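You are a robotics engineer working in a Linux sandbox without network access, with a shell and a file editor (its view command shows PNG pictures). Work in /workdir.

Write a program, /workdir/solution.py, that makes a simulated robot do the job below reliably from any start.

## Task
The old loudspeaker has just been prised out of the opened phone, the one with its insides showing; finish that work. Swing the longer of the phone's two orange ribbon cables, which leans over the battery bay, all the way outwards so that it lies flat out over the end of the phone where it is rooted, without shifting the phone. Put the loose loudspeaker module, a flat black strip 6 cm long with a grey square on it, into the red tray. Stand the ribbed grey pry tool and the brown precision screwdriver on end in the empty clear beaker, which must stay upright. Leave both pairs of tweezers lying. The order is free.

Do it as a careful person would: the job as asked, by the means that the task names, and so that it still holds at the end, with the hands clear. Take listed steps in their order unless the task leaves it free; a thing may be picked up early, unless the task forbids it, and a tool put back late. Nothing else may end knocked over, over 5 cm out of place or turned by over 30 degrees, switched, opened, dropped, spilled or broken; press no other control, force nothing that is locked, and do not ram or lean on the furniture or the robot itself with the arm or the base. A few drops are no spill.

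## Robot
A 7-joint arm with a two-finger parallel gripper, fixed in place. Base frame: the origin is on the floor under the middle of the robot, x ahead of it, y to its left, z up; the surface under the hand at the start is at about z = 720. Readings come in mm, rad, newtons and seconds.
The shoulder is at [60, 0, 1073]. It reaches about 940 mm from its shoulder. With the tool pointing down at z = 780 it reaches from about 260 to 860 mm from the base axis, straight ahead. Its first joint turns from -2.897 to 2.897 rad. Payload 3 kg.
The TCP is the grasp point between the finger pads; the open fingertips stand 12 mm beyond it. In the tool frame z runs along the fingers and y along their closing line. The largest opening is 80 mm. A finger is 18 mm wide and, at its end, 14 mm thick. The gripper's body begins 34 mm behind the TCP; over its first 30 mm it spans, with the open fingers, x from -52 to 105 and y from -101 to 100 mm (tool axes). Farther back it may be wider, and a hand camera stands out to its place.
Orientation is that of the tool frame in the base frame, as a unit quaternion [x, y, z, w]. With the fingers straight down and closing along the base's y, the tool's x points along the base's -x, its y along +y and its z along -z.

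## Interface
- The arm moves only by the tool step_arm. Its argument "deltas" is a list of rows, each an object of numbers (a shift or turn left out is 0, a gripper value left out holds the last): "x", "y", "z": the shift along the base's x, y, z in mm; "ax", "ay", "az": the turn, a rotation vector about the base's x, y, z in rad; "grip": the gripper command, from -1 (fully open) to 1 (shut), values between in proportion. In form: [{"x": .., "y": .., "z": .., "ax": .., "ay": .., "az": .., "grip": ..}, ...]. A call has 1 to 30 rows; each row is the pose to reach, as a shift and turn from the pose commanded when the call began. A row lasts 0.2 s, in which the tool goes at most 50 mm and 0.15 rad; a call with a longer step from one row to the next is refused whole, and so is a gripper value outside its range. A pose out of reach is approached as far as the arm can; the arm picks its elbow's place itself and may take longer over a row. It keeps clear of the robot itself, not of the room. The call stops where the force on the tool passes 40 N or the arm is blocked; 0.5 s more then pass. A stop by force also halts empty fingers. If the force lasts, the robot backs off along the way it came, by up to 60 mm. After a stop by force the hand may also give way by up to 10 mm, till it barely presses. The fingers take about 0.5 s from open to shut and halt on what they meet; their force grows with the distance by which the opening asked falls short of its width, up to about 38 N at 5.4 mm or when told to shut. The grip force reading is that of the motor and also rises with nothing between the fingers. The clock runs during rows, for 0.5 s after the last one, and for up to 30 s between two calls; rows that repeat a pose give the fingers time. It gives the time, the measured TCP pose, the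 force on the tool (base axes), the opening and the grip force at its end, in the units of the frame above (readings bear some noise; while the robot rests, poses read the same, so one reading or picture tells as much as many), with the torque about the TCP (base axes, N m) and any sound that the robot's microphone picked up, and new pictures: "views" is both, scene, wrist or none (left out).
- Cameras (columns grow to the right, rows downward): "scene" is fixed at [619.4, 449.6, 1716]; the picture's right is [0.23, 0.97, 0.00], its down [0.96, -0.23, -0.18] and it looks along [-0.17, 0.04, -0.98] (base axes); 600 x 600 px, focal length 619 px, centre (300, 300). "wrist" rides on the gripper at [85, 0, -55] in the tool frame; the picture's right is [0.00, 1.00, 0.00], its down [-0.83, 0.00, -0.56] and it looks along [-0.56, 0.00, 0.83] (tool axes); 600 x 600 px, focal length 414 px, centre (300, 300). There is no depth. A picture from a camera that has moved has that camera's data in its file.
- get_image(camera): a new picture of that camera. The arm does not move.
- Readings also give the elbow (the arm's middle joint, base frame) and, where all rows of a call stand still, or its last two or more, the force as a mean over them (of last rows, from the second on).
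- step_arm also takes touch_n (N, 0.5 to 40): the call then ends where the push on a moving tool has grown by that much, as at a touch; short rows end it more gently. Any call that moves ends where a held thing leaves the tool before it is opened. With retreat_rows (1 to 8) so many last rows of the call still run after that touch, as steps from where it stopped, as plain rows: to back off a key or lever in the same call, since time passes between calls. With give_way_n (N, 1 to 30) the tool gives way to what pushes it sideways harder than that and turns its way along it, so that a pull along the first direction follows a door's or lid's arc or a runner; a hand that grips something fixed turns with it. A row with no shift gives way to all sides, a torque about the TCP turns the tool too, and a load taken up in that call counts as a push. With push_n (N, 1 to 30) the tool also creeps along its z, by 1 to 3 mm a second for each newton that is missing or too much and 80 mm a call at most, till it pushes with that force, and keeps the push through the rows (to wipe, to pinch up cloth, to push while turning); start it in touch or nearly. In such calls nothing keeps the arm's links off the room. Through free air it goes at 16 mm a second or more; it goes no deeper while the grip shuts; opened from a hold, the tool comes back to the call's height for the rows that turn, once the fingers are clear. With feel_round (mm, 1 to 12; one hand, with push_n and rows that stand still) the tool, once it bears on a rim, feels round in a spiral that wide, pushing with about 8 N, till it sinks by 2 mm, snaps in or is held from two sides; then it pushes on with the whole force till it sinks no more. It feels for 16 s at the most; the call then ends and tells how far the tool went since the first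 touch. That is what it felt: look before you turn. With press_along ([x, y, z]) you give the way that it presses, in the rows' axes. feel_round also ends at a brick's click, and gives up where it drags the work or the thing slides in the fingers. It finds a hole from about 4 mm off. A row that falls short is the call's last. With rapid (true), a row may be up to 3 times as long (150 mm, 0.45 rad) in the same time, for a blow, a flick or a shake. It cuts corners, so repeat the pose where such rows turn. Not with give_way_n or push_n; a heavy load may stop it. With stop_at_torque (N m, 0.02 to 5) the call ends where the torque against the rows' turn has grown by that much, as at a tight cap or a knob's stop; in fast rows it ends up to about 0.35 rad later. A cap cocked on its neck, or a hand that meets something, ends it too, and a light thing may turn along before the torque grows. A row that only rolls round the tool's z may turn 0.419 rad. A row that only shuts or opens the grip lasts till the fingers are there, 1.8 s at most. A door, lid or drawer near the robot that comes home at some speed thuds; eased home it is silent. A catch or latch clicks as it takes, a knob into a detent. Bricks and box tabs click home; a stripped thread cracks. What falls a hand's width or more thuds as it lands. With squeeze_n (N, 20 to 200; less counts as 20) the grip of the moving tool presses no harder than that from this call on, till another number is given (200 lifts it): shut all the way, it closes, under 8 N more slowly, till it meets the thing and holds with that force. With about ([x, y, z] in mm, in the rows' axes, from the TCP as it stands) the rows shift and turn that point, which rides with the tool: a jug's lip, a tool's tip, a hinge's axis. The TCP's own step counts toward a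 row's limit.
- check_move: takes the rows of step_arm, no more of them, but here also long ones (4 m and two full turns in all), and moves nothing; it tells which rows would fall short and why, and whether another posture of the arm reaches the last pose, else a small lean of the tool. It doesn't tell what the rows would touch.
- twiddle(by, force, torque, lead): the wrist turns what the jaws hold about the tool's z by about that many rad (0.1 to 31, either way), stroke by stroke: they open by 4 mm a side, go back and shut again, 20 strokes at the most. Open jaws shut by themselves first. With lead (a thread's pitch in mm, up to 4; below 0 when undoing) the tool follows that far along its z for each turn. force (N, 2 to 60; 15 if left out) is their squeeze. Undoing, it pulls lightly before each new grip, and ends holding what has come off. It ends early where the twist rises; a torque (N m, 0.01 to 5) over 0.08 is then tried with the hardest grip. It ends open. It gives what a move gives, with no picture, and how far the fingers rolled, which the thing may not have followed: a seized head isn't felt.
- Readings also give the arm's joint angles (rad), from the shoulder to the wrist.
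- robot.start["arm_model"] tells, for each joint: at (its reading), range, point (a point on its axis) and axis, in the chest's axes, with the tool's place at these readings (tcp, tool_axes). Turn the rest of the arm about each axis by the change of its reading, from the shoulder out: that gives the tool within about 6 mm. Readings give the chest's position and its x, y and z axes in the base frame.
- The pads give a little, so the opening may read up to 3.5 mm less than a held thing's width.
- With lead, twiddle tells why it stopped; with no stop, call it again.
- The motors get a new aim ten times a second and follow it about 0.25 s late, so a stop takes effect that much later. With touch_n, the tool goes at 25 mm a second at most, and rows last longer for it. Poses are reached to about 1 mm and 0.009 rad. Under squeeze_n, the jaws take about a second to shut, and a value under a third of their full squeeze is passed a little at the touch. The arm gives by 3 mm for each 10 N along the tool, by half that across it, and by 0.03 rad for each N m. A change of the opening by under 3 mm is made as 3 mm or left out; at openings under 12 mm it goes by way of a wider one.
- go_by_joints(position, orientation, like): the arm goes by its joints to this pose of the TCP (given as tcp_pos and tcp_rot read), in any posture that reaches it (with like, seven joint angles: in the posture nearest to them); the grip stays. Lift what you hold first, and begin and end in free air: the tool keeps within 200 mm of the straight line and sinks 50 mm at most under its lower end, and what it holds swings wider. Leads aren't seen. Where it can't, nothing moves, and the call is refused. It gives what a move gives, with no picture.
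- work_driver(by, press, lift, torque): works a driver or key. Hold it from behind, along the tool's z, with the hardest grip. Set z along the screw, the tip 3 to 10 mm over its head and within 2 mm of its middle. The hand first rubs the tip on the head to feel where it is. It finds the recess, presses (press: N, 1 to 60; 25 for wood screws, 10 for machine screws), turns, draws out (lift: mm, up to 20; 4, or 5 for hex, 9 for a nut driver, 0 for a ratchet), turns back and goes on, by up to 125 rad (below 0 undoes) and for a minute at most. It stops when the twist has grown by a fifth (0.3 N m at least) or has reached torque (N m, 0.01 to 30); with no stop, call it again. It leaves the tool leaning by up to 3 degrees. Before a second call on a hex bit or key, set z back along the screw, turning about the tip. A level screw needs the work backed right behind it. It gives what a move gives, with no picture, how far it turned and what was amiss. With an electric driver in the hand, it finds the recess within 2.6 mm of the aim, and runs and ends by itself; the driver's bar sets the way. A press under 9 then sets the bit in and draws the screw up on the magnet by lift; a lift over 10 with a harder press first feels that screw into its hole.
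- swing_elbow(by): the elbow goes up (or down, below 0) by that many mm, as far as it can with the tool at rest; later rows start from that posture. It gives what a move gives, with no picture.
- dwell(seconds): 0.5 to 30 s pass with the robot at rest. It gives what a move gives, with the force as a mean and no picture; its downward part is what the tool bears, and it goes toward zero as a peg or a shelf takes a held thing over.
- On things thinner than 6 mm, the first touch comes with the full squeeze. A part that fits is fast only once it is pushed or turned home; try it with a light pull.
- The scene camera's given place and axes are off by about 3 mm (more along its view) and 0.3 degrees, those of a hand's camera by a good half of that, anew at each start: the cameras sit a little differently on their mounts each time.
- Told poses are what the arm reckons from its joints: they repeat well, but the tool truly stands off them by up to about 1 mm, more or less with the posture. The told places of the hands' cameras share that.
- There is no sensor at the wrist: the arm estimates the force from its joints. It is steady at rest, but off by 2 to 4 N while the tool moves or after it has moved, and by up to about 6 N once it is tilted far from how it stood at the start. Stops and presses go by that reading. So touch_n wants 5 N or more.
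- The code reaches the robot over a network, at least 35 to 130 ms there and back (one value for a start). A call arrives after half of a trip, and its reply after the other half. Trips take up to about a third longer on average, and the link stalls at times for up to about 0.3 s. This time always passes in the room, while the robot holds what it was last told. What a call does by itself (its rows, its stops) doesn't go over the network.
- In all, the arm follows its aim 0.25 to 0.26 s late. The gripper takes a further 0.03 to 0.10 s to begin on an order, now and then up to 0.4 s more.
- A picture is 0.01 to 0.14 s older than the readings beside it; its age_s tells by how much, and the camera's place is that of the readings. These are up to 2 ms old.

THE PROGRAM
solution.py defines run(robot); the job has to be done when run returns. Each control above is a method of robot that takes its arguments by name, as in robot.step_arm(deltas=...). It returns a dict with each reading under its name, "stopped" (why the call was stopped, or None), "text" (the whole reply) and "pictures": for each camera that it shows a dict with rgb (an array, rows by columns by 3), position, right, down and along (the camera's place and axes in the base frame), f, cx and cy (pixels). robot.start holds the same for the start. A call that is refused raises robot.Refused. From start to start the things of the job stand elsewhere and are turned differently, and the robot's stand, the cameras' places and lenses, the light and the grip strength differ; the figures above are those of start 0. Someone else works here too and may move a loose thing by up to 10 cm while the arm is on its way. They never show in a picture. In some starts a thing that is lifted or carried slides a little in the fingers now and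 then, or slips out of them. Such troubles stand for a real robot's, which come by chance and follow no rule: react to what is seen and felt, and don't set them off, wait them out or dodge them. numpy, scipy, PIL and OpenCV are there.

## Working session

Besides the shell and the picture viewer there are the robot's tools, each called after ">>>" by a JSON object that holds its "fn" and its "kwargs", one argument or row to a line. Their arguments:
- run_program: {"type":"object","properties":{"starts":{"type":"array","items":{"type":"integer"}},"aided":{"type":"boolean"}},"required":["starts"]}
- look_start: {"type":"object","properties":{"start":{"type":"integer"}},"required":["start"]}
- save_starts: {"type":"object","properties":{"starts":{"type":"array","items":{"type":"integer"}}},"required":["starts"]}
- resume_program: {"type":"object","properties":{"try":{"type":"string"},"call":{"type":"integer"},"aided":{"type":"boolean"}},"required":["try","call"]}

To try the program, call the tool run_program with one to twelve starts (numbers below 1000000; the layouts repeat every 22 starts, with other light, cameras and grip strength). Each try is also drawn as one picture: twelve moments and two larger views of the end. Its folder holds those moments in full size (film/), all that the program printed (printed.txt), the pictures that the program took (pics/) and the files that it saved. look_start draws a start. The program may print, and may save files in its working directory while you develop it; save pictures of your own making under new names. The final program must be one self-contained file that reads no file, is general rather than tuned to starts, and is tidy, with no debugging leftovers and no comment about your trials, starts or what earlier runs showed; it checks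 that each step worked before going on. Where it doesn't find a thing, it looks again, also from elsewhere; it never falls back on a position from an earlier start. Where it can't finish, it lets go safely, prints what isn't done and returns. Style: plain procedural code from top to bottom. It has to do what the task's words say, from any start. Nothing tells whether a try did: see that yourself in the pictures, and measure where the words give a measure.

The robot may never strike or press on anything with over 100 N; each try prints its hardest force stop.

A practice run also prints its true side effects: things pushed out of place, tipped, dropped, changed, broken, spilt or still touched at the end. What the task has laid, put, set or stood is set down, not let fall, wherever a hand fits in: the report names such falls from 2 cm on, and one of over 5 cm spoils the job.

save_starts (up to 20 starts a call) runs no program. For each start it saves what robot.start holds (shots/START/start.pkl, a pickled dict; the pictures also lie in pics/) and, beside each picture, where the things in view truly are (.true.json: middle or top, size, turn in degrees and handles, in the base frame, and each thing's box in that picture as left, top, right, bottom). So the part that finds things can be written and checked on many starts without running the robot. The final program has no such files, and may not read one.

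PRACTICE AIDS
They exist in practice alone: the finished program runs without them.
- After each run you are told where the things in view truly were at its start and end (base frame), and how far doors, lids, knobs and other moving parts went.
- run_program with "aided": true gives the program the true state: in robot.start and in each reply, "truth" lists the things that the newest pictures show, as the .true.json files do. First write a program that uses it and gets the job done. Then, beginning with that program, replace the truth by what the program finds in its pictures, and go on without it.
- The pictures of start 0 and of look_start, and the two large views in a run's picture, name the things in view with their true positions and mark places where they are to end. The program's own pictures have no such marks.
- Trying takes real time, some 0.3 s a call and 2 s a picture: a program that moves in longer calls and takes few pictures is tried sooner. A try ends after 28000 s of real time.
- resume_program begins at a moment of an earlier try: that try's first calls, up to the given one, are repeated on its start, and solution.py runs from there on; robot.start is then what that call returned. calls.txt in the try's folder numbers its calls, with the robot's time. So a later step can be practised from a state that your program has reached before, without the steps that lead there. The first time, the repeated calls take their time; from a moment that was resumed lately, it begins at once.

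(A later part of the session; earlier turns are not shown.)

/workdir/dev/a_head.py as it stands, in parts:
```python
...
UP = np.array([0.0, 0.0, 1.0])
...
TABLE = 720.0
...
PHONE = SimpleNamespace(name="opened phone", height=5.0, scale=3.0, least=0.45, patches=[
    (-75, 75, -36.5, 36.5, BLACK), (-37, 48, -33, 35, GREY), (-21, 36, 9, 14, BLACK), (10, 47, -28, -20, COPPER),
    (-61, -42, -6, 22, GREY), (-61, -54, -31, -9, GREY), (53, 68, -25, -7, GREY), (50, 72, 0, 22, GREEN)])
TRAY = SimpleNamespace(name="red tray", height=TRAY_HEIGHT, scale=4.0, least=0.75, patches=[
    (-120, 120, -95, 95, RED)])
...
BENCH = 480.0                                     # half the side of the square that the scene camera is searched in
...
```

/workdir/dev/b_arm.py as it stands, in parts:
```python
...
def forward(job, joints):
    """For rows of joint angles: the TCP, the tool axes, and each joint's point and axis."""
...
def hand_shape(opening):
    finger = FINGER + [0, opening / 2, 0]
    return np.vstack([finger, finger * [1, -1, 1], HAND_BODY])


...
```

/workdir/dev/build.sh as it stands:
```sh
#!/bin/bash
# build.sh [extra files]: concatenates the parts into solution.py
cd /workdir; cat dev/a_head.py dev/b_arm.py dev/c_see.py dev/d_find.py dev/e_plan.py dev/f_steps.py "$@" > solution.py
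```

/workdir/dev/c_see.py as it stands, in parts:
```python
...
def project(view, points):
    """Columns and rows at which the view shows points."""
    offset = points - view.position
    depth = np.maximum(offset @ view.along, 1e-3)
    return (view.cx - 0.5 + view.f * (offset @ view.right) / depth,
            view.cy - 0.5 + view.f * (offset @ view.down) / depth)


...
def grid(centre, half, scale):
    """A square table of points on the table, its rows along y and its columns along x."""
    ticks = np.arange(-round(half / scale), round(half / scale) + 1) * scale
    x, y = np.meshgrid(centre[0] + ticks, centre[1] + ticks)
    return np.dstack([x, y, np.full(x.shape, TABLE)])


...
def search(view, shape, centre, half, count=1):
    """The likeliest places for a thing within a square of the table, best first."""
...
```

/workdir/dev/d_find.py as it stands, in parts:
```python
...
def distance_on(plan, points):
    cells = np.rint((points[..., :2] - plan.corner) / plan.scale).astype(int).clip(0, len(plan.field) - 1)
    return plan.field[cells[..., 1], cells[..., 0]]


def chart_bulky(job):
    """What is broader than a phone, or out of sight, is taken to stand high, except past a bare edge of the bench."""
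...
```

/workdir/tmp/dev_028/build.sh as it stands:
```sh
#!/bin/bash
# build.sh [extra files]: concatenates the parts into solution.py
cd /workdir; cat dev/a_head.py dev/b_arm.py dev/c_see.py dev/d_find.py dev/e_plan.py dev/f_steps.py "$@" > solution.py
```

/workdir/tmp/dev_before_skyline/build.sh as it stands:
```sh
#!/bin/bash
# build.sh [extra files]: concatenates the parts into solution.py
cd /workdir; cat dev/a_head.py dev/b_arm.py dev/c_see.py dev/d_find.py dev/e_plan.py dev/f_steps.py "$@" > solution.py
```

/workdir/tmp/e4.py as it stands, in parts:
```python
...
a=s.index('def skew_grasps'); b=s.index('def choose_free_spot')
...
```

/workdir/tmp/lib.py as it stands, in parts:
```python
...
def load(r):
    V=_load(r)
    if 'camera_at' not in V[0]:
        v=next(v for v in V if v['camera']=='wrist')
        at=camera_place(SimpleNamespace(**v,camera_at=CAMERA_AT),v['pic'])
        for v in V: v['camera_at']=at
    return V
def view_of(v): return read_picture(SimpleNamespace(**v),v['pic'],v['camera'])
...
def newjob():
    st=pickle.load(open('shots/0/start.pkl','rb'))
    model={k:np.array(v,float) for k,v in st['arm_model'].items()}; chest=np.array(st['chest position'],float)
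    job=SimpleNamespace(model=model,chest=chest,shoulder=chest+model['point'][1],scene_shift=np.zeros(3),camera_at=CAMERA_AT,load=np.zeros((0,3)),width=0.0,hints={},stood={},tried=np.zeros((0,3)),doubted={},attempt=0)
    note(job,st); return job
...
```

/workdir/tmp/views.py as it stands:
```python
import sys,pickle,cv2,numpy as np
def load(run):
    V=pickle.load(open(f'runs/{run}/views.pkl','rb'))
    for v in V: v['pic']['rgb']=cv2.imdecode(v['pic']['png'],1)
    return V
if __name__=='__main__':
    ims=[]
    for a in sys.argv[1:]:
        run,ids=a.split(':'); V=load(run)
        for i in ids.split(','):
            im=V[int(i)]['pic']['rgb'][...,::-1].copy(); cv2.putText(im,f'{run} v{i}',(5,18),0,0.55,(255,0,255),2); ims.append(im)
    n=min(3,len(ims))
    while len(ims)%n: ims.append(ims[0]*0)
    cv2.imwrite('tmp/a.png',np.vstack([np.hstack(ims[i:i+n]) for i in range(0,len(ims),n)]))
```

View /workdir/tmp/a.png

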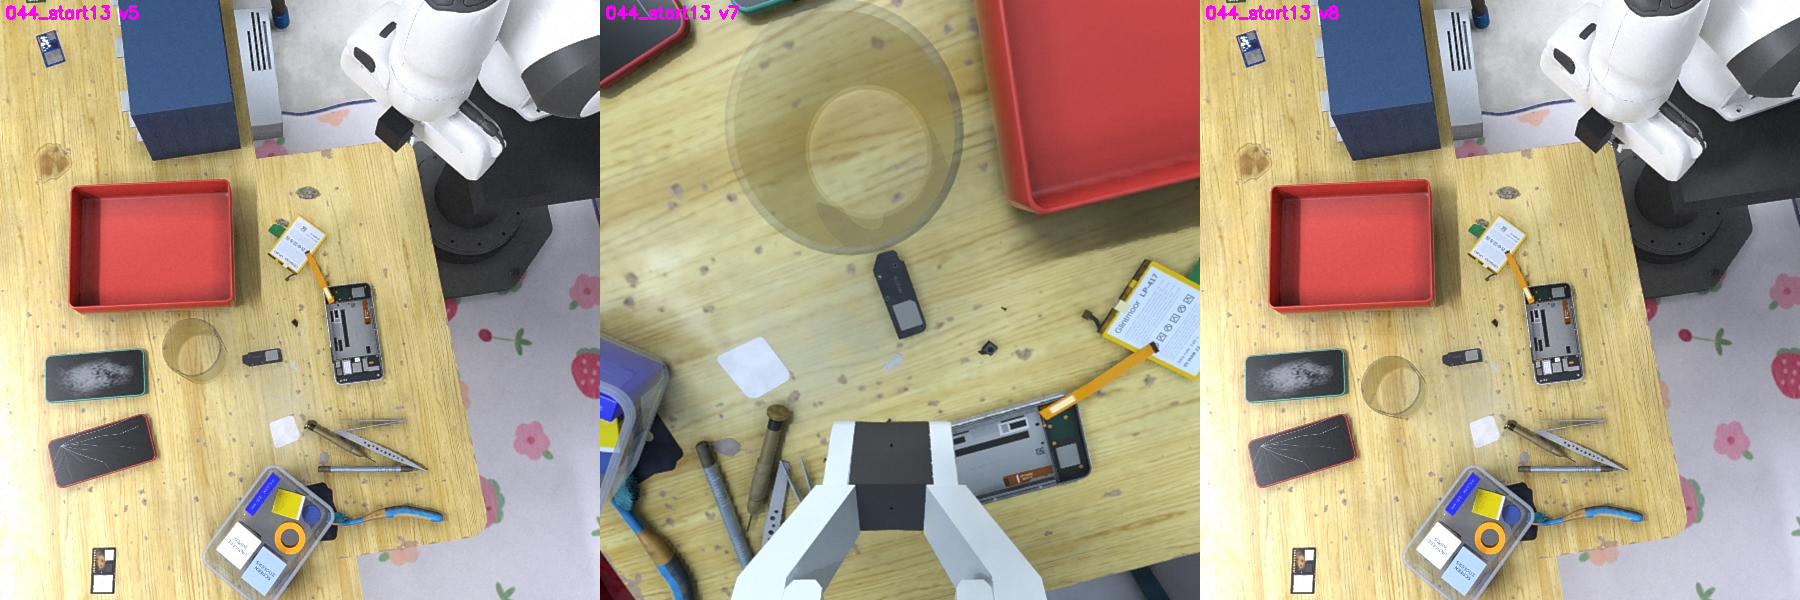

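```bash
cd /workdir && ls runs/044_start5/film; cat > tmp/b5.py <<'EOF'
exec(open('tmp/lib.py').read())
V=load('044_start5')
print([(i,v['camera'],round(v['clock'])) for i,v in enumerate(V)][:14])
job=newjob(); v=V[5]; job.scene=view_of(v)
eye,s=job.scene.position,job.scene.along; job.middle=eye+s*(TABLE-eye[2])/s[2]
job.tray=search(job.scene,TRAY,job.middle,BENCH)[0]; job.phone=search(job.scene,PHONE,job.middle,BENCH)[0]; job.bulky=chart_bulky(job)
st=pickle.load(open('shots/5/start.pkl','rb')); job.model={k:np.array(v,float) for k,v in st['arm_model'].items()}; job.chest=np.array(st['chest position'],float)
tcp,tool,pts,_=forward(job,np.array([[-0.11, 0.86, 0.56, 2.02, -0.28, 0.25, -1.05]])); print(tcp,tool,pts)
im=cv2.resize(v['pic']['rgb'][...,::-1],None,fx=3,fy=3,interpolation=cv2.INTER_CUBIC)
P=np.array([586.9,311.1,740.8])+hand_shape(20)@tool[0].T
for p,c,r in zip(P,*project(job.scene,P)): cv2.circle(im,(int(3*c+1),int(3*r+1)),1,(0,255,0) if p[2]<775 else (255,0,255),-1)
g=grid(job.middle,500,2.5).reshape(-1,3); d=distance_on(job.bulky,g); g=g[np.abs(d)<3]
for c,r in zip(*project(job.scene,g+45*UP)): cv2.circle(im,(int(3*c+1),int(3*r+1)),1,(0,255,255),-1)
c,r=project(job.scene,np.array([586.9,270,740.8])); c,r=int(3*c),int(3*r)
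cv2.imwrite('tmp/a.png',im[max(0,r-400):r+400,max(0,c-400):c+400])
EOF
python3 tmp/b5.py
```

```text
00_0s.png
01_29s.png
02_49s.png
03_75s.png
04_109s.png
05_149s.png
06_175s.png
07_232s.png
08_274s.png
09_334s.png
10_398s.png
11_484s.png
[(0, 'scene', 4), (1, 'wrist', 14), (2, 'wrist', 21), (3, 'wrist', 34), (4, 'wrist', 55), (5, 'scene', 62), (6, 'wrist', 75), (7, 'wrist', 81), (8, 'wrist', 109), (9, 'wrist', 123), (10, 'wrist', 136), (11, 'wrist', 170), (12, 'scene', 175), (13, 'wrist', 194)]
[[587.99 312.53 742.98]] [[[ 0.01 -1.    0.01]
  [-0.94 -0.    0.35]
  [-0.35 -0.01 -0.94]]] [[[  60.      0.1  1072.9 ]
  [  60.      0.1  1072.9 ]
  [ 298.01  -26.17 1279.04]
  [ 348.17   12.33 1226.05]
  [ 510.52  198.43  920.66]
  [ 510.52  198.43  920.66]
  [ 587.34  277.3   836.57]]]
```

View /workdir/tmp/a.png

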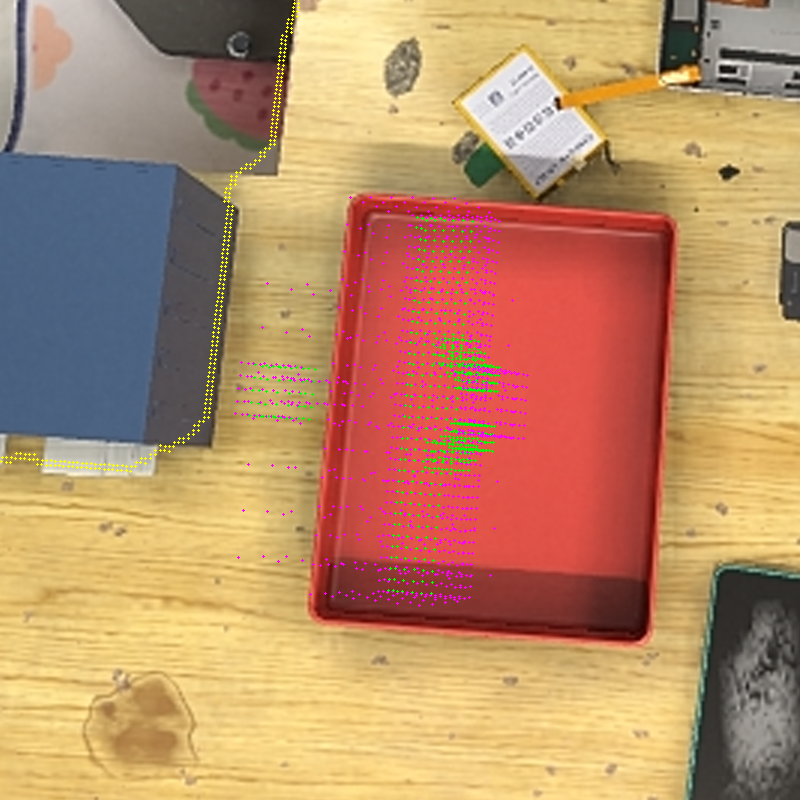

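```bash
cd /workdir && dev/build.sh && awk 'length>120' solution.py; wc -l solution.py; python3 -m pyflakes solution.py 2>&1 | head; python3 - <<'EOF'
import ast,re
s=open('solution.py').read(); t=ast.parse(s)
names=[n.name for n in t.body if isinstance(n,ast.FunctionDef)]+[x.id for n in t.body if isinstance(n,ast.Assign) for tt in n.targets for x in ast.walk(tt) if isinstance(x,ast.Name)]
print([n for n in set(names) if len(re.findall(r'\b'+n+r'\b',s))<2])
EOF
cp solution.py tmp/solution_045.py
```

```text
1271 solution.py
python3.13: No module named pyflakes
['run']
```

>>> {"fn": "run_program", "kwargs": {
  "starts": [124,125,126,127,128,129,130,131,132,133,134,135]
}}

```text
start 124: the program ran to its end; ended at 390 s after 144 calls; force stops 0; side effects: none; picture: runs/045_start124/film.png
truly, at the start (base frame, mm): wide orange flat cable middle [321.0, 500.0, 734.0], turned to 158.0 degrees (shut 0.0, open 180.0); old loudspeaker module middle [437.0, 550.0, 722.0], turned -90.0 degrees; red job tray middle [560.0, 369.0, 745.0], turned 85.0 degrees; ribbed pry tool middle [301.0, 735.0, 724.0], turned 171.0 degrees; clear water beaker middle [533.0, 586.0, 778.0], turned -36.0 degrees; precision screwdriver middle [339.0, 694.0, 726.0], turned -37.0 degrees
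truly, at the end (base frame, mm): wide orange flat cable middle [326.0, 466.0, 728.0], turned to 1.9 degrees (shut 0.0, open 180.0); old loudspeaker module middle [563.0, 394.0, 726.0], turned -4.0 degrees; red job tray middle [560.0, 369.0, 745.0], turned 85.0 degrees; ribbed pry tool middle [536.0, 594.0, 793.0], turned -151.0 degrees; clear water beaker middle [533.0, 586.0, 778.0], turned -36.0 degrees; precision screwdriver middle [548.0, 590.0, 777.0], turned 14.0 degrees; swivel cap middle [561.0, 593.0, 834.0], turned to 13.0 degrees (shut 0.0, open 360.0); small steel bracket middle [392.0, 570.0, 720.0], turned -90.0 degrees; white pry card middle [419.0, 663.0, 720.0], turned -90.0 degrees; front camera module middle [380.0, 506.0, 722.0], turned -57.0 degrees; blue flux box middle [461.0, 744.0, 750.0], turned -46.0 degrees; teal phone middle [685.0, 540.0, 724.0], turned -94.0 degrees; solder paste box middle [429.0, 763.0, 738.0], turned -115.0 degrees; sim eject pin middle [367.0, 706.0, 720.0], turned -90.0 degrees; red phone middle [685.0, 650.0, 724.0], turned -82.0 degrees; opened phone middle [296.0, 533.0, 724.0], turned -92.0 degrees
truly, parts that move: wide orange flat cable turns from 0 (shut) to 180 (open) degrees: 158 at the start, 1.9 to 158 on the way, 1.9 at the end; old phone battery pull tab turns from -9 (shut) to 180 (open) degrees: -9 at the start, -9 to -9 on the way, -9 at the end; ports drawer slides from 0 (shut) to 105 (open) mm: 0 at the start, 0 to 0 on the way, 0 at the end; short brown flat cable turns from 0 (shut) to 100 (open) degrees: -0 at the start, -0 to -0 on the way, -0 at the end; wide cable middle turns from -25 (shut) to 1 (open) degrees: -7.1 at the start, -25 to -6.7 on the way, -6.7 at the end; wide cable plug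 turns from -25 (shut) to 1 (open) degrees: -11 at the start, -25 to 1 on the way, 1 at the end; cameras drawer slides from 0 (shut) to 105 (open) mm: 0 at the start, 0 to 0 on the way, 0 at the end; swivel cap turns from 0 (shut) to 360 (open) degrees: 0 at the start, -3.2 to 13 on the way, 13 at the end
All done.

start 125: the program ran to its end; ended at 391 s after 144 calls; force stops 0; side effects: none; picture: runs/045_start125/film.png
truly, at the start (base frame, mm): wide orange flat cable middle [545.0, 91.0, 734.0], turned to 158.0 degrees (shut 0.0, open 180.0); old loudspeaker module middle [663.0, 45.0, 722.0], turned -135.0 degrees; red job tray middle [612.0, -145.0, 745.0], turned -135.0 degrees; ribbed pry tool middle [697.0, 272.0, 724.0], turned 126.0 degrees; clear water beaker middle [925.0, 64.0, 778.0], turned 136.0 degrees; precision screwdriver middle [694.0, 216.0, 726.0], turned -82.0 degrees; wide cable plug middle [585.0, 127.0, 764.0], turned to -11.0 degrees (shut -25.0, open 1.0); wide cable middle middle [566.0, 110.0, 747.0], turned to -7.1 degrees (shut -25.0, open 1.0); short brown flat cable middle [514.0, 131.0, 723.0], turned to -0.0 degrees (shut 0.0, open 100.0); old phone battery middle [489.0, -17.0, 722.0], turned 179.0 degrees; opened phone middle [551.0, 132.0, 724.0], turned -137.0 degrees; old phone battery lead middle [541.0, 4.0, 723.0], turned to -0.1 degrees (shut -10.0, open 170.0); old phone battery pull tab middle [490.0, -57.0, 722.0], turned to -9.0 degrees (shut -9.0, open 180.0); front camera module middle [591.0, 54.0, 722.0], turned -102.0 degrees
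truly, at the end (base frame, mm): wide orange flat cable middle [525.0, 64.0, 727.0], turned to 0.8 degrees (shut 0.0, open 180.0); old loudspeaker module middle [611.0, -144.0, 726.0], turned -133.0 degrees; red job tray middle [612.0, -145.0, 745.0], turned -135.0 degrees; ribbed pry tool middle [946.0, 60.0, 800.0], turned 134.0 degrees; clear water beaker middle [925.0, 63.0, 778.0], turned 136.0 degrees; precision screwdriver middle [931.0, 56.0, 776.0], turned -42.0 degrees; swivel cap middle [945.0, 43.0, 831.0], turned to -1.0 degrees (shut 0.0, open 360.0); wipes box middle [889.0, 179.0, 761.0], turned -92.0 degrees; blue flux box middle [817.0, 165.0, 750.0], turned -91.0 degrees; black port tester middle [889.0, 179.0, 736.0], turned -89.0 degrees; clear parts tub middle [855.0, 204.0, 750.0], turned -91.0 degrees; stickers box middle [895.0, 226.0, 754.0], turned -90.0 degrees; solder paste box middle [807.0, 202.0, 738.0], turned -160.0 degrees; amber heat tape roll middle [842.0, 230.0, 740.0], turned -135.0 degrees; red phone middle [909.0, -60.0, 724.0], turned -127.0 degrees; black circuit board middle [1036.0, 46.0, 721.0], turned -143.0 degrees
truly, parts that move: wide orange flat cable turns from 0 (shut) to 180 (open) degrees: 158 at the start, 0.8 to 158 on the way, 0.8 at the end; wide cable plug turns from -25 (shut) to 1 (open) degrees: -11 at the start, -25 to -8.2 on the way, -8.2 at the end; wide cable middle turns from -25 (shut) to 1 (open) degrees: -7.1 at the start, -25 to -0.5 on the way, -0.5 at the end; short brown flat cable turns from 0 (shut) to 100 (open) degrees: -0 at the start, -0 to -0 on the way, -0 at the end; old phone battery lead turns from -10 (shut) to 170 (open) degrees: -0.1 at the start, -0.1 to -0.1 on the way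, -0.1 at the end; old phone battery pull tab turns from -9 (shut) to 180 (open) degrees: -9 at the start, -9 to -9 on the way, -9 at the end; ports drawer slides from 0 (shut) to 105 (open) mm: 0 at the start, 0 to 0 on the way, 0 at the end; brackets drawer slides from 0 (shut) to 105 (open) mm: 0 at the start, 0 to 0 on the way, 0 at the end
All done.

start 126: the program ran to its end; ended at 476 s after 169 calls; force stops 0; side effects: none; picture: runs/045_start126/film.png
truly, at the start (base frame, mm): wide orange flat cable middle [321.0, 500.0, 734.0], turned to 158.0 degrees (shut 0.0, open 180.0); old loudspeaker module middle [437.0, 550.0, 722.0], turned -90.0 degrees; red job tray middle [715.0, 346.0, 745.0], turned 81.0 degrees; ribbed pry tool middle [301.0, 735.0, 724.0], turned 171.0 degrees; clear water beaker middle [532.0, 593.0, 778.0], turned 155.0 degrees; precision screwdriver middle [338.0, 694.0, 726.0], turned -37.0 degrees; wide cable plug middle [324.0, 554.0, 764.0], turned to -11.0 degrees (shut -25.0, open 1.0); wide cable middle middle [323.0, 528.0, 747.0], turned to -7.1 degrees (shut -25.0, open 1.0); short brown flat cable middle [271.0, 506.0, 723.0], turned to -0.0 degrees (shut 0.0, open 100.0); opened phone middle [296.0, 533.0, 724.0], turned -92.0 degrees
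truly, at the end (base frame, mm): wide orange flat cable middle [326.0, 466.0, 727.0], turned to 0.5 degrees (shut 0.0, open 180.0); old loudspeaker module middle [711.0, 322.0, 726.0], turned -9.0 degrees; red job tray middle [715.0, 346.0, 745.0], turned 81.0 degrees; ribbed pry tool middle [538.0, 602.0, 794.0], turned -172.0 degrees; clear water beaker middle [532.0, 593.0, 778.0], turned 154.0 degrees; precision screwdriver middle [542.0, 592.0, 776.0], turned -3.0 degrees; swivel cap middle [561.0, 591.0, 831.0], turned to 7.1 degrees (shut 0.0, open 360.0); small steel bracket middle [392.0, 570.0, 720.0], turned -90.0 degrees; white pry card middle [419.0, 663.0, 720.0], turned -90.0 degrees; blue flux box middle [461.0, 744.0, 750.0], turned -46.0 degrees; old phone battery lead middle [380.0, 435.0, 723.0], turned to -0.1 degrees (shut -10.0, open 170.0); teal phone middle [685.0, 540.0, 724.0], turned -94.0 degrees; solder paste box middle [428.0, 764.0, 738.0], turned -115.0 degrees; sim eject pin middle [367.0, 706.0, 720.0], turned -90.0 degrees; red phone middle [685.0, 650.0, 724.0], turned -82.0 degrees; opened phone middle [296.0, 534.0, 724.0], turned -92.0 degrees
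truly, parts that move: wide orange flat cable turns from 0 (shut) to 180 (open) degrees: 158 at the start, 0.5 to 158 on the way, 0.5 at the end; wide cable plug turns from -25 (shut) to 1 (open) degrees: -11 at the start, -25 to 1 on the way, 1 at the end; wide cable middle turns from -25 (shut) to 1 (open) degrees: -7.1 at the start, -25 to -4.5 on the way, -4.5 at the end; short brown flat cable turns from 0 (shut) to 100 (open) degrees: -0 at the start, -0 to -0 on the way, -0 at the end; ports drawer slides from 0 (shut) to 105 (open) mm: 0 at the start, 0 to 0 on the way, 0 at the end; old phone battery pull tab turns from -9 (shut) to 180 (open) degrees: -9 at the start, -9 to -9 on the way, -9 at the end; cameras drawer slides from 0 (shut) to 105 (open) mm: 0 at the start, 0 to 0 on the way, 0 at the end; old phone battery lead turns from -10 (shut) to 170 (open) degrees: -0.1 at the start, -0.1 to -0.1 on the way, -0.1 at the end
stand_tool: the fingers did not close on the pry tool
check_tool: the pry tool does not stand in the beaker
All done.

start 127: the program ran to its end; ended at 527 s after 180 calls; force stops 0; side effects: white card tipped; white card was pushed out of place; picture: runs/045_start127/film.png
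truly, at the start (base frame, mm): wide orange flat cable middle [421.0, 450.0, 734.0], turned to 158.0 degrees (shut 0.0, open 180.0); old loudspeaker module middle [537.0, 500.0, 722.0], turned -90.0 degrees; red job tray middle [826.0, 291.0, 745.0], turned 97.0 degrees; ribbed pry tool middle [401.0, 685.0, 724.0], turned 171.0 degrees; clear water beaker middle [650.0, 583.0, 778.0], turned -177.0 degrees; precision screwdriver middle [438.0, 644.0, 726.0], turned -37.0 degrees; wide cable plug middle [424.0, 504.0, 764.0], turned to -11.0 degrees (shut -25.0, open 1.0); wide cable middle middle [423.0, 478.0, 747.0], turned to -7.1 degrees (shut -25.0, open 1.0); short brown flat cable middle [371.0, 456.0, 723.0], turned to -0.0 degrees (shut 0.0, open 100.0); opened phone middle [396.0, 483.0, 724.0], turned -92.0 degrees; front camera module middle [480.0, 456.0, 722.0], turned -57.0 degrees; old phone battery lead middle [480.0, 385.0, 723.0], turned to -0.1 degrees (shut -10.0, open 170.0); old phone battery middle [458.0, 334.0, 722.0], turned -136.0 degrees; small steel bracket middle [492.0, 520.0, 720.0], turned -90.0 degrees; fine tweezer leaf middle [385.0, 618.0, 724.0], turned to 8.2 degrees (shut 0.0, open 8.0); fine tweezers middle [393.0, 625.0, 724.0], turned 1.0 degrees
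truly, at the end (base frame, mm): wide orange flat cable middle [426.0, 416.0, 727.0], turned to 0.9 degrees (shut 0.0, open 180.0); old loudspeaker module middle [799.0, 307.0, 726.0], turned -113.0 degrees; red job tray middle [823.0, 285.0, 745.0], turned 98.0 degrees; ribbed pry tool middle [668.0, 580.0, 798.0], turned 135.0 degrees; clear water beaker middle [650.0, 583.0, 778.0], turned -177.0 degrees; precision screwdriver middle [656.0, 574.0, 776.0], turned -45.0 degrees; swivel cap middle [669.0, 561.0, 832.0], turned to 24.7 degrees (shut 0.0, open 360.0); white pry card middle [560.0, 629.0, 720.0], turned 154.0 degrees; blue flux box middle [561.0, 694.0, 750.0], turned -46.0 degrees; small steel bracket middle [492.0, 520.0, 720.0], turned -90.0 degrees; wipes box middle [602.0, 755.0, 761.0], turned -47.0 degrees; solder paste box middle [528.0, 714.0, 738.0], turned -115.0 degrees; clear parts tub middle [560.0, 748.0, 750.0], turned -46.0 degrees; black port tester middle [602.0, 755.0, 736.0], turned -44.0 degrees; sim eject pin middle [467.0, 656.0, 720.0], turned -90.0 degrees; red phone middle [785.0, 600.0, 724.0], turned -82.0 degrees
truly, parts that move: wide orange flat cable turns from 0 (shut) to 180 (open) degrees: 158 at the start, 0.9 to 158 on the way, 0.9 at the end; wide cable plug turns from -25 (shut) to 1 (open) degrees: -11 at the start, -25 to 1 on the way, 1 at the end; wide cable middle turns from -25 (shut) to 1 (open) degrees: -7.1 at the start, -25 to -5.2 on the way, -5.2 at the end; short brown flat cable turns from 0 (shut) to 100 (open) degrees: -0 at the start, -0 to -0 on the way, -0 at the end; old phone battery lead turns from -10 (shut) to 170 (open) degrees: -0.1 at the start, -0.1 to -0.1 on the way, -0.1 at the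 end; fine tweezer leaf turns from 0 (shut) to 8 (open) degrees: 8.2 at the start, 8.2 to 8.2 on the way, 8.2 at the end; old phone battery pull tab turns from -9 (shut) to 180 (open) degrees: -9 at the start, -9 to -9 on the way, -9 at the end; swivel cap turns from 0 (shut) to 360 (open) degrees: 0 at the start, -2.2 to 24.7 on the way, 24.7 at the end
stand_tool: it slipped out of the fingers
check_tool: the screwdriver does not stand in the beaker
stand_tool: the pry tool has shifted
check_tool: the pry tool does not stand in the beaker
All done.

start 128: the program ran to its end; ended at 399 s after 141 calls; force stops 0; side effects: none; picture: runs/045_start128/film.png
truly, at the start (base frame, mm): wide orange flat cable middle [521.0, 450.0, 734.0], turned to 158.0 degrees (shut 0.0, open 180.0); old loudspeaker module middle [637.0, 500.0, 722.0], turned -90.0 degrees; red job tray middle [771.0, 325.0, 745.0], turned 93.0 degrees; ribbed pry tool middle [501.0, 685.0, 724.0], turned 171.0 degrees; clear water beaker middle [695.0, 588.0, 778.0], turned -165.0 degrees; precision screwdriver middle [539.0, 644.0, 726.0], turned -37.0 degrees; wide cable plug middle [524.0, 503.0, 764.0], turned to -11.0 degrees (shut -25.0, open 1.0); short brown flat cable middle [471.0, 456.0, 723.0], turned to -0.0 degrees (shut 0.0, open 100.0); wide cable middle middle [523.0, 478.0, 747.0], turned to -7.1 degrees (shut -25.0, open 1.0); opened phone middle [496.0, 483.0, 724.0], turned -92.0 degrees; old phone battery middle [558.0, 334.0, 722.0], turned -136.0 degrees; old phone battery lead middle [580.0, 385.0, 723.0], turned to -0.1 degrees (shut -10.0, open 170.0); front camera module middle [580.0, 456.0, 722.0], turned -57.0 degrees; fine tweezer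 leaf middle [485.0, 618.0, 724.0], turned to 8.2 degrees (shut 0.0, open 8.0); old phone battery pull tab middle [587.0, 306.0, 722.0], turned to -9.0 degrees (shut -9.0, open 180.0); fine tweezers middle [493.0, 625.0, 724.0], turned 1.0 degrees
truly, at the end (base frame, mm): wide orange flat cable middle [526.0, 416.0, 727.0], turned to 0.6 degrees (shut 0.0, open 180.0); old loudspeaker module middle [770.0, 325.0, 726.0], turned 4.0 degrees; red job tray middle [771.0, 325.0, 745.0], turned 93.0 degrees; ribbed pry tool middle [704.0, 610.0, 801.0], turned -151.0 degrees; clear water beaker middle [695.0, 588.0, 778.0], turned -165.0 degrees; precision screwdriver middle [703.0, 592.0, 776.0], turned 37.0 degrees; swivel cap middle [719.0, 604.0, 831.0], turned to 9.5 degrees (shut 0.0, open 360.0); white pry card middle [619.0, 613.0, 720.0], turned -90.0 degrees; blue flux box middle [661.0, 694.0, 750.0], turned -46.0 degrees; small steel bracket middle [592.0, 520.0, 720.0], turned -90.0 degrees; solder paste box middle [629.0, 713.0, 738.0], turned -115.0 degrees; sim eject pin middle [567.0, 656.0, 720.0], turned -90.0 degrees; wipes box middle [702.0, 755.0, 761.0], turned -47.0 degrees; front camera module middle [580.0, 456.0, 722.0], turned -57.0 degrees; navy tin lid middle [599.0, 733.0, 736.0], turned -90.0 degrees; clear parts tub middle [660.0, 748.0, 750.0], turned -46.0 degrees
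truly, parts that move: wide orange flat cable turns from 0 (shut) to 180 (open) degrees: 158 at the start, 0.6 to 158 on the way, 0.6 at the end; wide cable plug turns from -25 (shut) to 1 (open) degrees: -11 at the start, -25 to 1 on the way, 1 at the end; short brown flat cable turns from 0 (shut) to 100 (open) degrees: -0 at the start, -0 to -0 on the way, -0 at the end; wide cable middle turns from -25 (shut) to 1 (open) degrees: -7.1 at the start, -25 to -4.7 on the way, -4.7 at the end; old phone battery lead turns from -10 (shut) to 170 (open) degrees: -0.1 at the start, -0.1 to -0.1 on the way, -0.1 at the end; fine tweezer leaf turns from 0 (shut) to 8 (open) degrees: 8.2 at the start, 8.2 to 8.2 on the way, 8.2 at the end; old phone battery pull tab turns from -9 (shut) to 180 (open) degrees: -9 at the start, -9 to -9 on the way, -9 at the end; ports drawer slides from 0 (shut) to 105 (open) mm: 0 at the start, 0 to 0 on the way, 0 at the end
All done.

start 129: the program ran to its end; ended at 395 s after 146 calls; force stops 0; side effects: none; picture: runs/045_start129/film.png
truly, at the start (base frame, mm): wide orange flat cable middle [471.0, 350.0, 734.0], turned to 158.0 degrees (shut 0.0, open 180.0); old loudspeaker module middle [587.0, 400.0, 722.0], turned -90.0 degrees; red job tray middle [810.0, 219.0, 745.0], turned -101.0 degrees; ribbed pry tool middle [451.0, 585.0, 724.0], turned 171.0 degrees; clear water beaker middle [676.0, 446.0, 778.0], turned 156.0 degrees; precision screwdriver middle [489.0, 544.0, 726.0], turned -37.0 degrees; wide cable plug middle [474.0, 403.0, 764.0], turned to -11.0 degrees (shut -25.0, open 1.0); wide cable middle middle [473.0, 378.0, 747.0], turned to -7.1 degrees (shut -25.0, open 1.0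); opened phone middle [446.0, 383.0, 724.0], turned -92.0 degrees; short brown flat cable middle [421.0, 356.0, 723.0], turned to -0.0 degrees (shut 0.0, open 100.0); fine tweezer leaf middle [435.0, 518.0, 724.0], turned to 8.2 degrees (shut 0.0, open 8.0); fine tweezers middle [443.0, 525.0, 724.0], turned 1.0 degrees; perforated tweezer leaf middle [441.0, 557.0, 726.0], turned to 1.7 degrees (shut 0.0, open 2.0); perforated tweezers middle [433.0, 562.0, 723.0], turned 147.0 degrees; swivel cap middle [535.0, 508.0, 728.0], turned to 0.0 degrees (shut 0.0, open 360.0); small steel bracket middle [542.0, 420.0, 720.0], turned -90.0 degrees
truly, at the end (base frame, mm): wide orange flat cable middle [476.0, 316.0, 727.0], turned to 1.0 degrees (shut 0.0, open 180.0); old loudspeaker module middle [805.0, 195.0, 726.0], turned -11.0 degrees; red job tray middle [810.0, 219.0, 745.0], turned -101.0 degrees; ribbed pry tool middle [696.0, 449.0, 800.0], turned 158.0 degrees; clear water beaker middle [676.0, 446.0, 778.0], turned 156.0 degrees; precision screwdriver middle [686.0, 441.0, 776.0], turned -23.0 degrees; swivel cap middle [702.0, 434.0, 832.0], turned to 6.2 degrees (shut 0.0, open 360.0); small steel bracket middle [542.0, 420.0, 720.0], turned -90.0 degrees; white pry card middle [569.0, 513.0, 720.0], turned -90.0 degrees; blue flux box middle [611.0, 594.0, 750.0], turned -46.0 degrees; solder paste box middle [579.0, 613.0, 738.0], turned -115.0 degrees; sim eject pin middle [517.0, 556.0, 720.0], turned -90.0 degrees; wipes box middle [652.0, 655.0, 761.0], turned -47.0 degrees; old phone battery lead middle [530.0, 285.0, 723.0], turned to -0.1 degrees (shut -10.0, open 170.0); opened phone middle [446.0, 384.0, 724.0], turned -92.0 degrees; clear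 parts tub middle [610.0, 648.0, 750.0], turned -46.0 degrees
truly, parts that move: wide orange flat cable turns from 0 (shut) to 180 (open) degrees: 158 at the start, 1 to 158 on the way, 1 at the end; wide cable plug turns from -25 (shut) to 1 (open) degrees: -11 at the start, -25 to 1 on the way, 1 at the end; wide cable middle turns from -25 (shut) to 1 (open) degrees: -7.1 at the start, -25 to -5.3 on the way, -5.3 at the end; short brown flat cable turns from 0 (shut) to 100 (open) degrees: -0 at the start, -0 to -0 on the way, -0 at the end; fine tweezer leaf turns from 0 (shut) to 8 (open) degrees: 8.2 at the start, 8.2 to 8.2 on the way, 8.2 at the end; perforated tweezer leaf turns from 0 (shut) to 2 (open) degrees: 1.7 at the start, 1.7 to 1.7 on the way, 1.7 at the end; swivel cap turns from 0 (shut) to 360 (open) degrees: 0 at the start, -2.4 to 6.2 on the way, 6.2 at the end; old phone battery pull tab turns from -9 (shut) to 180 (open) degrees: -9 at the start, -9 to -9 on the way, -9 at the end
All done.

start 130: the program ran to its end; ended at 415 s after 147 calls; force stops 0; side effects: none; picture: runs/045_start130/film.png
truly, at the start (base frame, mm): wide orange flat cable middle [298.0, 368.0, 734.0], turned to 158.0 degrees (shut 0.0, open 180.0); old loudspeaker module middle [344.0, 486.0, 722.0], turned -45.0 degrees; red job tray middle [701.0, 542.0, 745.0], turned -141.0 degrees; ribbed pry tool middle [117.0, 520.0, 724.0], turned -144.0 degrees; clear water beaker middle [287.0, 806.0, 778.0], turned 28.0 degrees; precision screwdriver middle [173.0, 518.0, 726.0], turned 8.0 degrees; ports drawer middle [659.0, 259.0, 839.0], slid to 0.0 (shut 0.0, open 105.0); cameras drawer middle [721.0, 197.0, 839.0], slid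 to 0.0 (shut 0.0, open 105.0); brackets drawer middle [659.0, 259.0, 788.0], slid to 0.0 (shut 0.0, open 105.0); small parts cabinet middle [718.0, 194.0, 798.0], turned 135.0 degrees; old phone battery pull tab middle [445.0, 313.0, 722.0], turned to -9.0 degrees (shut -9.0, open 180.0); old phone battery middle [406.0, 313.0, 722.0], turned -91.0 degrees; trays drawer middle [721.0, 197.0, 788.0], slid to 0.0 (shut 0.0, open 105.0); scrap drawer middle [659.0, 259.0, 737.0], slid to 0.0 (shut 0.0, open 105.0); old phone battery lead middle [385.0, 364.0, 723.0], turned to -0.1 degrees (shut -10.0, open 170.0); speakers drawer middle [782.0, 136.0, 839.0], slid to 0.0 (shut 0.0, open 105.0)
truly, at the end (base frame, mm): wide orange flat cable middle [325.0, 348.0, 727.0], turned to 0.3 degrees (shut 0.0, open 180.0); old loudspeaker module middle [684.0, 528.0, 726.0], turned -51.0 degrees; red job tray middle [701.0, 542.0, 745.0], turned -141.0 degrees; ribbed pry tool middle [304.0, 819.0, 800.0], turned 176.0 degrees; clear water beaker middle [287.0, 806.0, 778.0], turned 27.0 degrees; precision screwdriver middle [298.0, 806.0, 776.0], turned 2.0 degrees; swivel cap middle [316.0, 806.0, 832.0], turned to 4.0 degrees (shut 0.0, open 360.0); wipes box middle [210.0, 712.0, 761.0], turned -2.0 degrees; alcohol pump dish middle [131.0, 859.0, 805.0], slid to -0.0 (shut 0.0, open 4.0); black port tester middle [210.0, 712.0, 736.0], turned 1.0 degrees; stickers box middle [163.0, 718.0, 754.0], turned 0.0 degrees; clear parts tub middle [185.0, 678.0, 750.0], turned -1.0 degrees; alcohol dispenser middle [131.0, 859.0, 759.0], turned 135.0 degrees; black circuit board middle [343.0, 859.0, 721.0], turned -53.0 degrees; amber heat tape roll middle [159.0, 666.0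, 740.0], turned -45.0 degrees; screen cleaner spray middle [46.0, 788.0, 832.0], turned 45.0 degrees
truly, parts that move: wide orange flat cable turns from 0 (shut) to 180 (open) degrees: 158 at the start, 0.3 to 158 on the way, 0.3 at the end; ports drawer slides from 0 (shut) to 105 (open) mm: 0 at the start, 0 to 0 on the way, 0 at the end; cameras drawer slides from 0 (shut) to 105 (open) mm: 0 at the start, 0 to 0 on the way, 0 at the end; brackets drawer slides from 0 (shut) to 105 (open) mm: 0 at the start, 0 to 0 on the way, 0 at the end; old phone battery pull tab turns from -9 (shut) to 180 (open) degrees: -9 at the start, -9 to -9 on the way, -9 at the end; trays drawer slides from 0 (shut) to 105 (open) mm: 0 at the start, 0 to 0 on the way, 0 at the end; scrap drawer slides from 0 (shut) to 105 (open) mm: 0 at the start, 0 to 0 on the way, 0 at the end; old phone battery lead turns from -10 (shut) to 170 (open) degrees: -0.1 at the start, -0.1 to -0.1 on the way, -0.1 at the end
All done.

start 131: the program ran to its end; ended at 2078 s after 613 calls; force stops 0; side effects: none; picture: runs/045_start131/film.png
truly, at the start (base frame, mm): wide orange flat cable middle [471.0, 500.0, 734.0], turned to 158.0 degrees (shut 0.0, open 180.0); old loudspeaker module middle [587.0, 550.0, 722.0], turned -90.0 degrees; red job tray middle [758.0, 351.0, 745.0], turned 96.0 degrees; ribbed pry tool middle [451.0, 735.0, 724.0], turned 171.0 degrees; clear water beaker middle [680.0, 574.0, 778.0], turned -17.0 degrees; precision screwdriver middle [489.0, 694.0, 726.0], turned -37.0 degrees
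truly, at the end (base frame, mm): wide orange flat cable middle [476.0, 466.0, 727.0], turned to -0.0 degrees (shut 0.0, open 180.0); red job tray middle [758.0, 351.0, 745.0], turned 96.0 degrees; ribbed pry tool middle [703.0, 572.0, 802.0], turned 173.0 degrees; clear water beaker middle [680.0, 574.0, 778.0], turned -17.0 degrees; precision screwdriver middle [440.0, 798.0, 726.0], turned 7.0 degrees; teal phone middle [835.0, 540.0, 724.0], turned -94.0 degrees; red phone middle [835.0, 650.0, 724.0], turned -82.0 degrees; white pry card middle [569.0, 663.0, 720.0], turned -90.0 degrees; blue flux box middle [611.0, 744.0, 750.0], turned -46.0 degrees; wipes box middle [652.0, 805.0, 761.0], turned -47.0 degrees; solder paste box middle [579.0, 763.0, 738.0], turned -115.0 degrees; clear parts tub middle [610.0, 798.0, 750.0], turned -46.0 degrees; sim eject pin middle [515.0, 702.0, 720.0], turned -91.0 degrees; wide cable middle middle [485.0, 436.0, 726.0], turned to -3.7 degrees (shut -25.0, open 1.0); wide cable plug middle [493.0, 407.0, 725.0], turned to 1.0 degrees (shut -25.0, open 1.0); opened phone middle [446.0, 534.0, 724.0], turned -92.0 degrees
truly, parts that move: wide orange flat cable turns from 0 (shut) to 180 (open) degrees: 158 at the start, -0 to 158 on the way, -0 at the end; old phone battery pull tab turns from -9 (shut) to 180 (open) degrees: -9 at the start, -9 to -9 on the way, -9 at the end; ports drawer slides from 0 (shut) to 105 (open) mm: 0 at the start, 0 to 0 on the way, 0 at the end; short brown flat cable turns from 0 (shut) to 100 (open) degrees: -0 at the start, -0 to -0 on the way, -0 at the end; cameras drawer slides from 0 (shut) to 105 (open) mm: 0 at the start, 0 to 0 on the way, 0 at the end; brackets drawer slides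 from 0 (shut) to 105 (open) mm: 0 at the start, 0 to 0 on the way, 0 at the end; wide cable middle turns from -25 (shut) to 1 (open) degrees: -7.1 at the start, -25 to -3.7 on the way, -3.7 at the end; wide cable plug turns from -25 (shut) to 1 (open) degrees: -11 at the start, -25 to 1 on the way, 1 at the end
stand_tool: it slipped out of the fingers
check_tool: the screwdriver does not stand in the beaker
stand_tool: the fingers did not close on the screwdriver
check_tool: the screwdriver does not stand in the beaker
stand_tool: there is no room for the hand
check_tool: the screwdriver does not stand in the beaker
stand_tool: there is no room for the hand
check_tool: the screwdriver does not stand in the beaker
stand_tool: there is no room for the hand
check_tool: the screwdriver does not stand in the beaker
stand_tool: there is no room for the hand
check_tool: the screwdriver does not stand in the beaker
stand_tool: no good hold on the pry tool
check_tool: the pry tool does not stand in the beaker
stand_tool: no good hold on the pry tool
check_tool: the pry tool does not stand in the beaker
stand_tool: the pry tool is nowhere to be seen
check_tool: the pry tool does not stand in the beaker
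stand_tool: the pry tool is nowhere to be seen
check_tool: the pry tool does not stand in the beaker
stand_tool: the pry tool is nowhere to be seen
check_tool: the pry tool does not stand in the beaker
stand_tool: the pry tool is nowhere to be seen
check_tool: the pry tool does not stand in the beaker
check_tool: the screwdriver does not stand in the beaker
stand_tool: there is no room for the hand
check_tool: the screwdriver does not stand in the beaker
stand_tool: there is no room for the hand
check_tool: the screwdriver does not stand in the beaker
stand_tool: there is no room for the hand
check_tool: the screwdriver does not stand in the beaker
stand_tool: there is no room for the hand
check_tool: the screwdriver does not stand in the beaker
stand_tool: there is no room for the hand
check_tool: the screwdriver does not stand in the beaker
stand_tool: there is no room for the hand
check_tool: the screwdriver does not stand in the beaker
check_tool: the pry tool does not stand in the beaker
stand_tool: the pry tool is nowhere to be seen
check_tool: the pry tool does not stand in the beaker
stand_tool: the pry tool is nowhere to be seen
check_tool: the pry tool does not stand in the beaker
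Not done: stand the screwdriver in the beaker

start 132: the program ran to its end; ended at 459 s after 164 calls; force stops 0; side effects: none; picture: runs/045_start132/film.png
truly, at the start (base frame, mm): wide orange flat cable middle [421.0, 450.0, 734.0], turned to 158.0 degrees (shut 0.0, open 180.0); old loudspeaker module middle [537.0, 500.0, 722.0], turned -90.0 degrees; red job tray middle [635.0, 330.0, 745.0], turned -90.0 degrees; ribbed pry tool middle [401.0, 685.0, 724.0], turned 171.0 degrees; clear water beaker middle [624.0, 571.0, 778.0], turned -81.0 degrees; precision screwdriver middle [438.0, 644.0, 726.0], turned -37.0 degrees; wide cable plug middle [424.0, 504.0, 764.0], turned to -11.0 degrees (shut -25.0, open 1.0); wide cable middle middle [423.0, 478.0, 747.0], turned to -7.1 degrees (shut -25.0, open 1.0); short brown flat cable middle [371.0, 456.0, 723.0], turned to -0.0 degrees (shut 0.0, open 100.0); old phone battery middle [458.0, 334.0, 722.0], turned -136.0 degrees; old phone battery lead middle [480.0, 385.0, 723.0], turned to -0.1 degrees (shut -10.0, open 170.0); old phone battery pull tab middle [486.0, 306.0, 722.0], turned to -9.0 degrees (shut -9.0, open 180.0)
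truly, at the end (base frame, mm): wide orange flat cable middle [426.0, 416.0, 727.0], turned to 0.3 degrees (shut 0.0, open 180.0); old loudspeaker module middle [637.0, 330.0, 726.0], turned -60.0 degrees; red job tray middle [635.0, 330.0, 745.0], turned -90.0 degrees; ribbed pry tool middle [646.0, 568.0, 800.0], turned -151.0 degrees; clear water beaker middle [624.0, 571.0, 778.0], turned -81.0 degrees; precision screwdriver middle [636.0, 577.0, 777.0], turned 28.0 degrees; swivel cap middle [649.0, 584.0, 833.0], turned to -65.8 degrees (shut 0.0, open 360.0); white pry card middle [519.0, 613.0, 720.0], turned -90.0 degrees; blue flux box middle [561.0, 694.0, 750.0], turned -46.0 degrees; small steel bracket middle [492.0, 520.0, 720.0], turned -90.0 degrees; solder paste box middle [528.0, 714.0, 738.0], turned -115.0 degrees; front camera module middle [480.0, 456.0, 722.0], turned -57.0 degrees; sim eject pin middle [467.0, 656.0, 720.0], turned -90.0 degrees; wipes box middle [602.0, 755.0, 761.0], turned -47.0 degrees; clear parts tub middle [560.0, 748.0, 750.0], turned -46.0 degrees; navy tin lid middle [499.0, 733.0, 736.0], turned -90.0 degrees
truly, parts that move: wide orange flat cable turns from 0 (shut) to 180 (open) degrees: 158 at the start, 0.3 to 158 on the way, 0.3 at the end; wide cable plug turns from -25 (shut) to 1 (open) degrees: -11 at the start, -25 to -7.3 on the way, -7.3 at the end; wide cable middle turns from -25 (shut) to 1 (open) degrees: -7.1 at the start, -25 to -0.1 on the way, -0.1 at the end; short brown flat cable turns from 0 (shut) to 100 (open) degrees: -0 at the start, -0 to -0 on the way, -0 at the end; old phone battery lead turns from -10 (shut) to 170 (open) degrees: -0.1 at the start, -0.1 to -0.1 on the way,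 -0.1 at the end; old phone battery pull tab turns from -9 (shut) to 180 (open) degrees: -9 at the start, -9 to -9 on the way, -9 at the end; ports drawer slides from 0 (shut) to 105 (open) mm: 0 at the start, 0 to 0 on the way, 0 at the end; brackets drawer slides from 0 (shut) to 105 (open) mm: 0 at the start, 0 to 0 on the way, 0 at the end
stand_tool: the screwdriver does not show where it was
check_tool: the screwdriver does not stand in the beaker
All done.

start 133: the program ran to its end; ended at 483 s after 176 calls; force stops 0; side effects: none; picture: runs/045_start133/film.png
truly, at the start (base frame, mm): wide orange flat cable middle [545.0, 20.0, 734.0], turned to 158.0 degrees (shut 0.0, open 180.0); old loudspeaker module middle [663.0, -26.0, 722.0], turned -135.0 degrees; red job tray middle [590.0, -219.0, 745.0], turned -47.0 degrees; ribbed pry tool middle [697.0, 201.0, 724.0], turned 126.0 degrees; clear water beaker middle [762.0, -10.0, 778.0], turned -85.0 degrees; precision screwdriver middle [694.0, 145.0, 726.0], turned -82.0 degrees; wide cable plug middle [585.0, 56.0, 764.0], turned to -11.0 degrees (shut -25.0, open 1.0)
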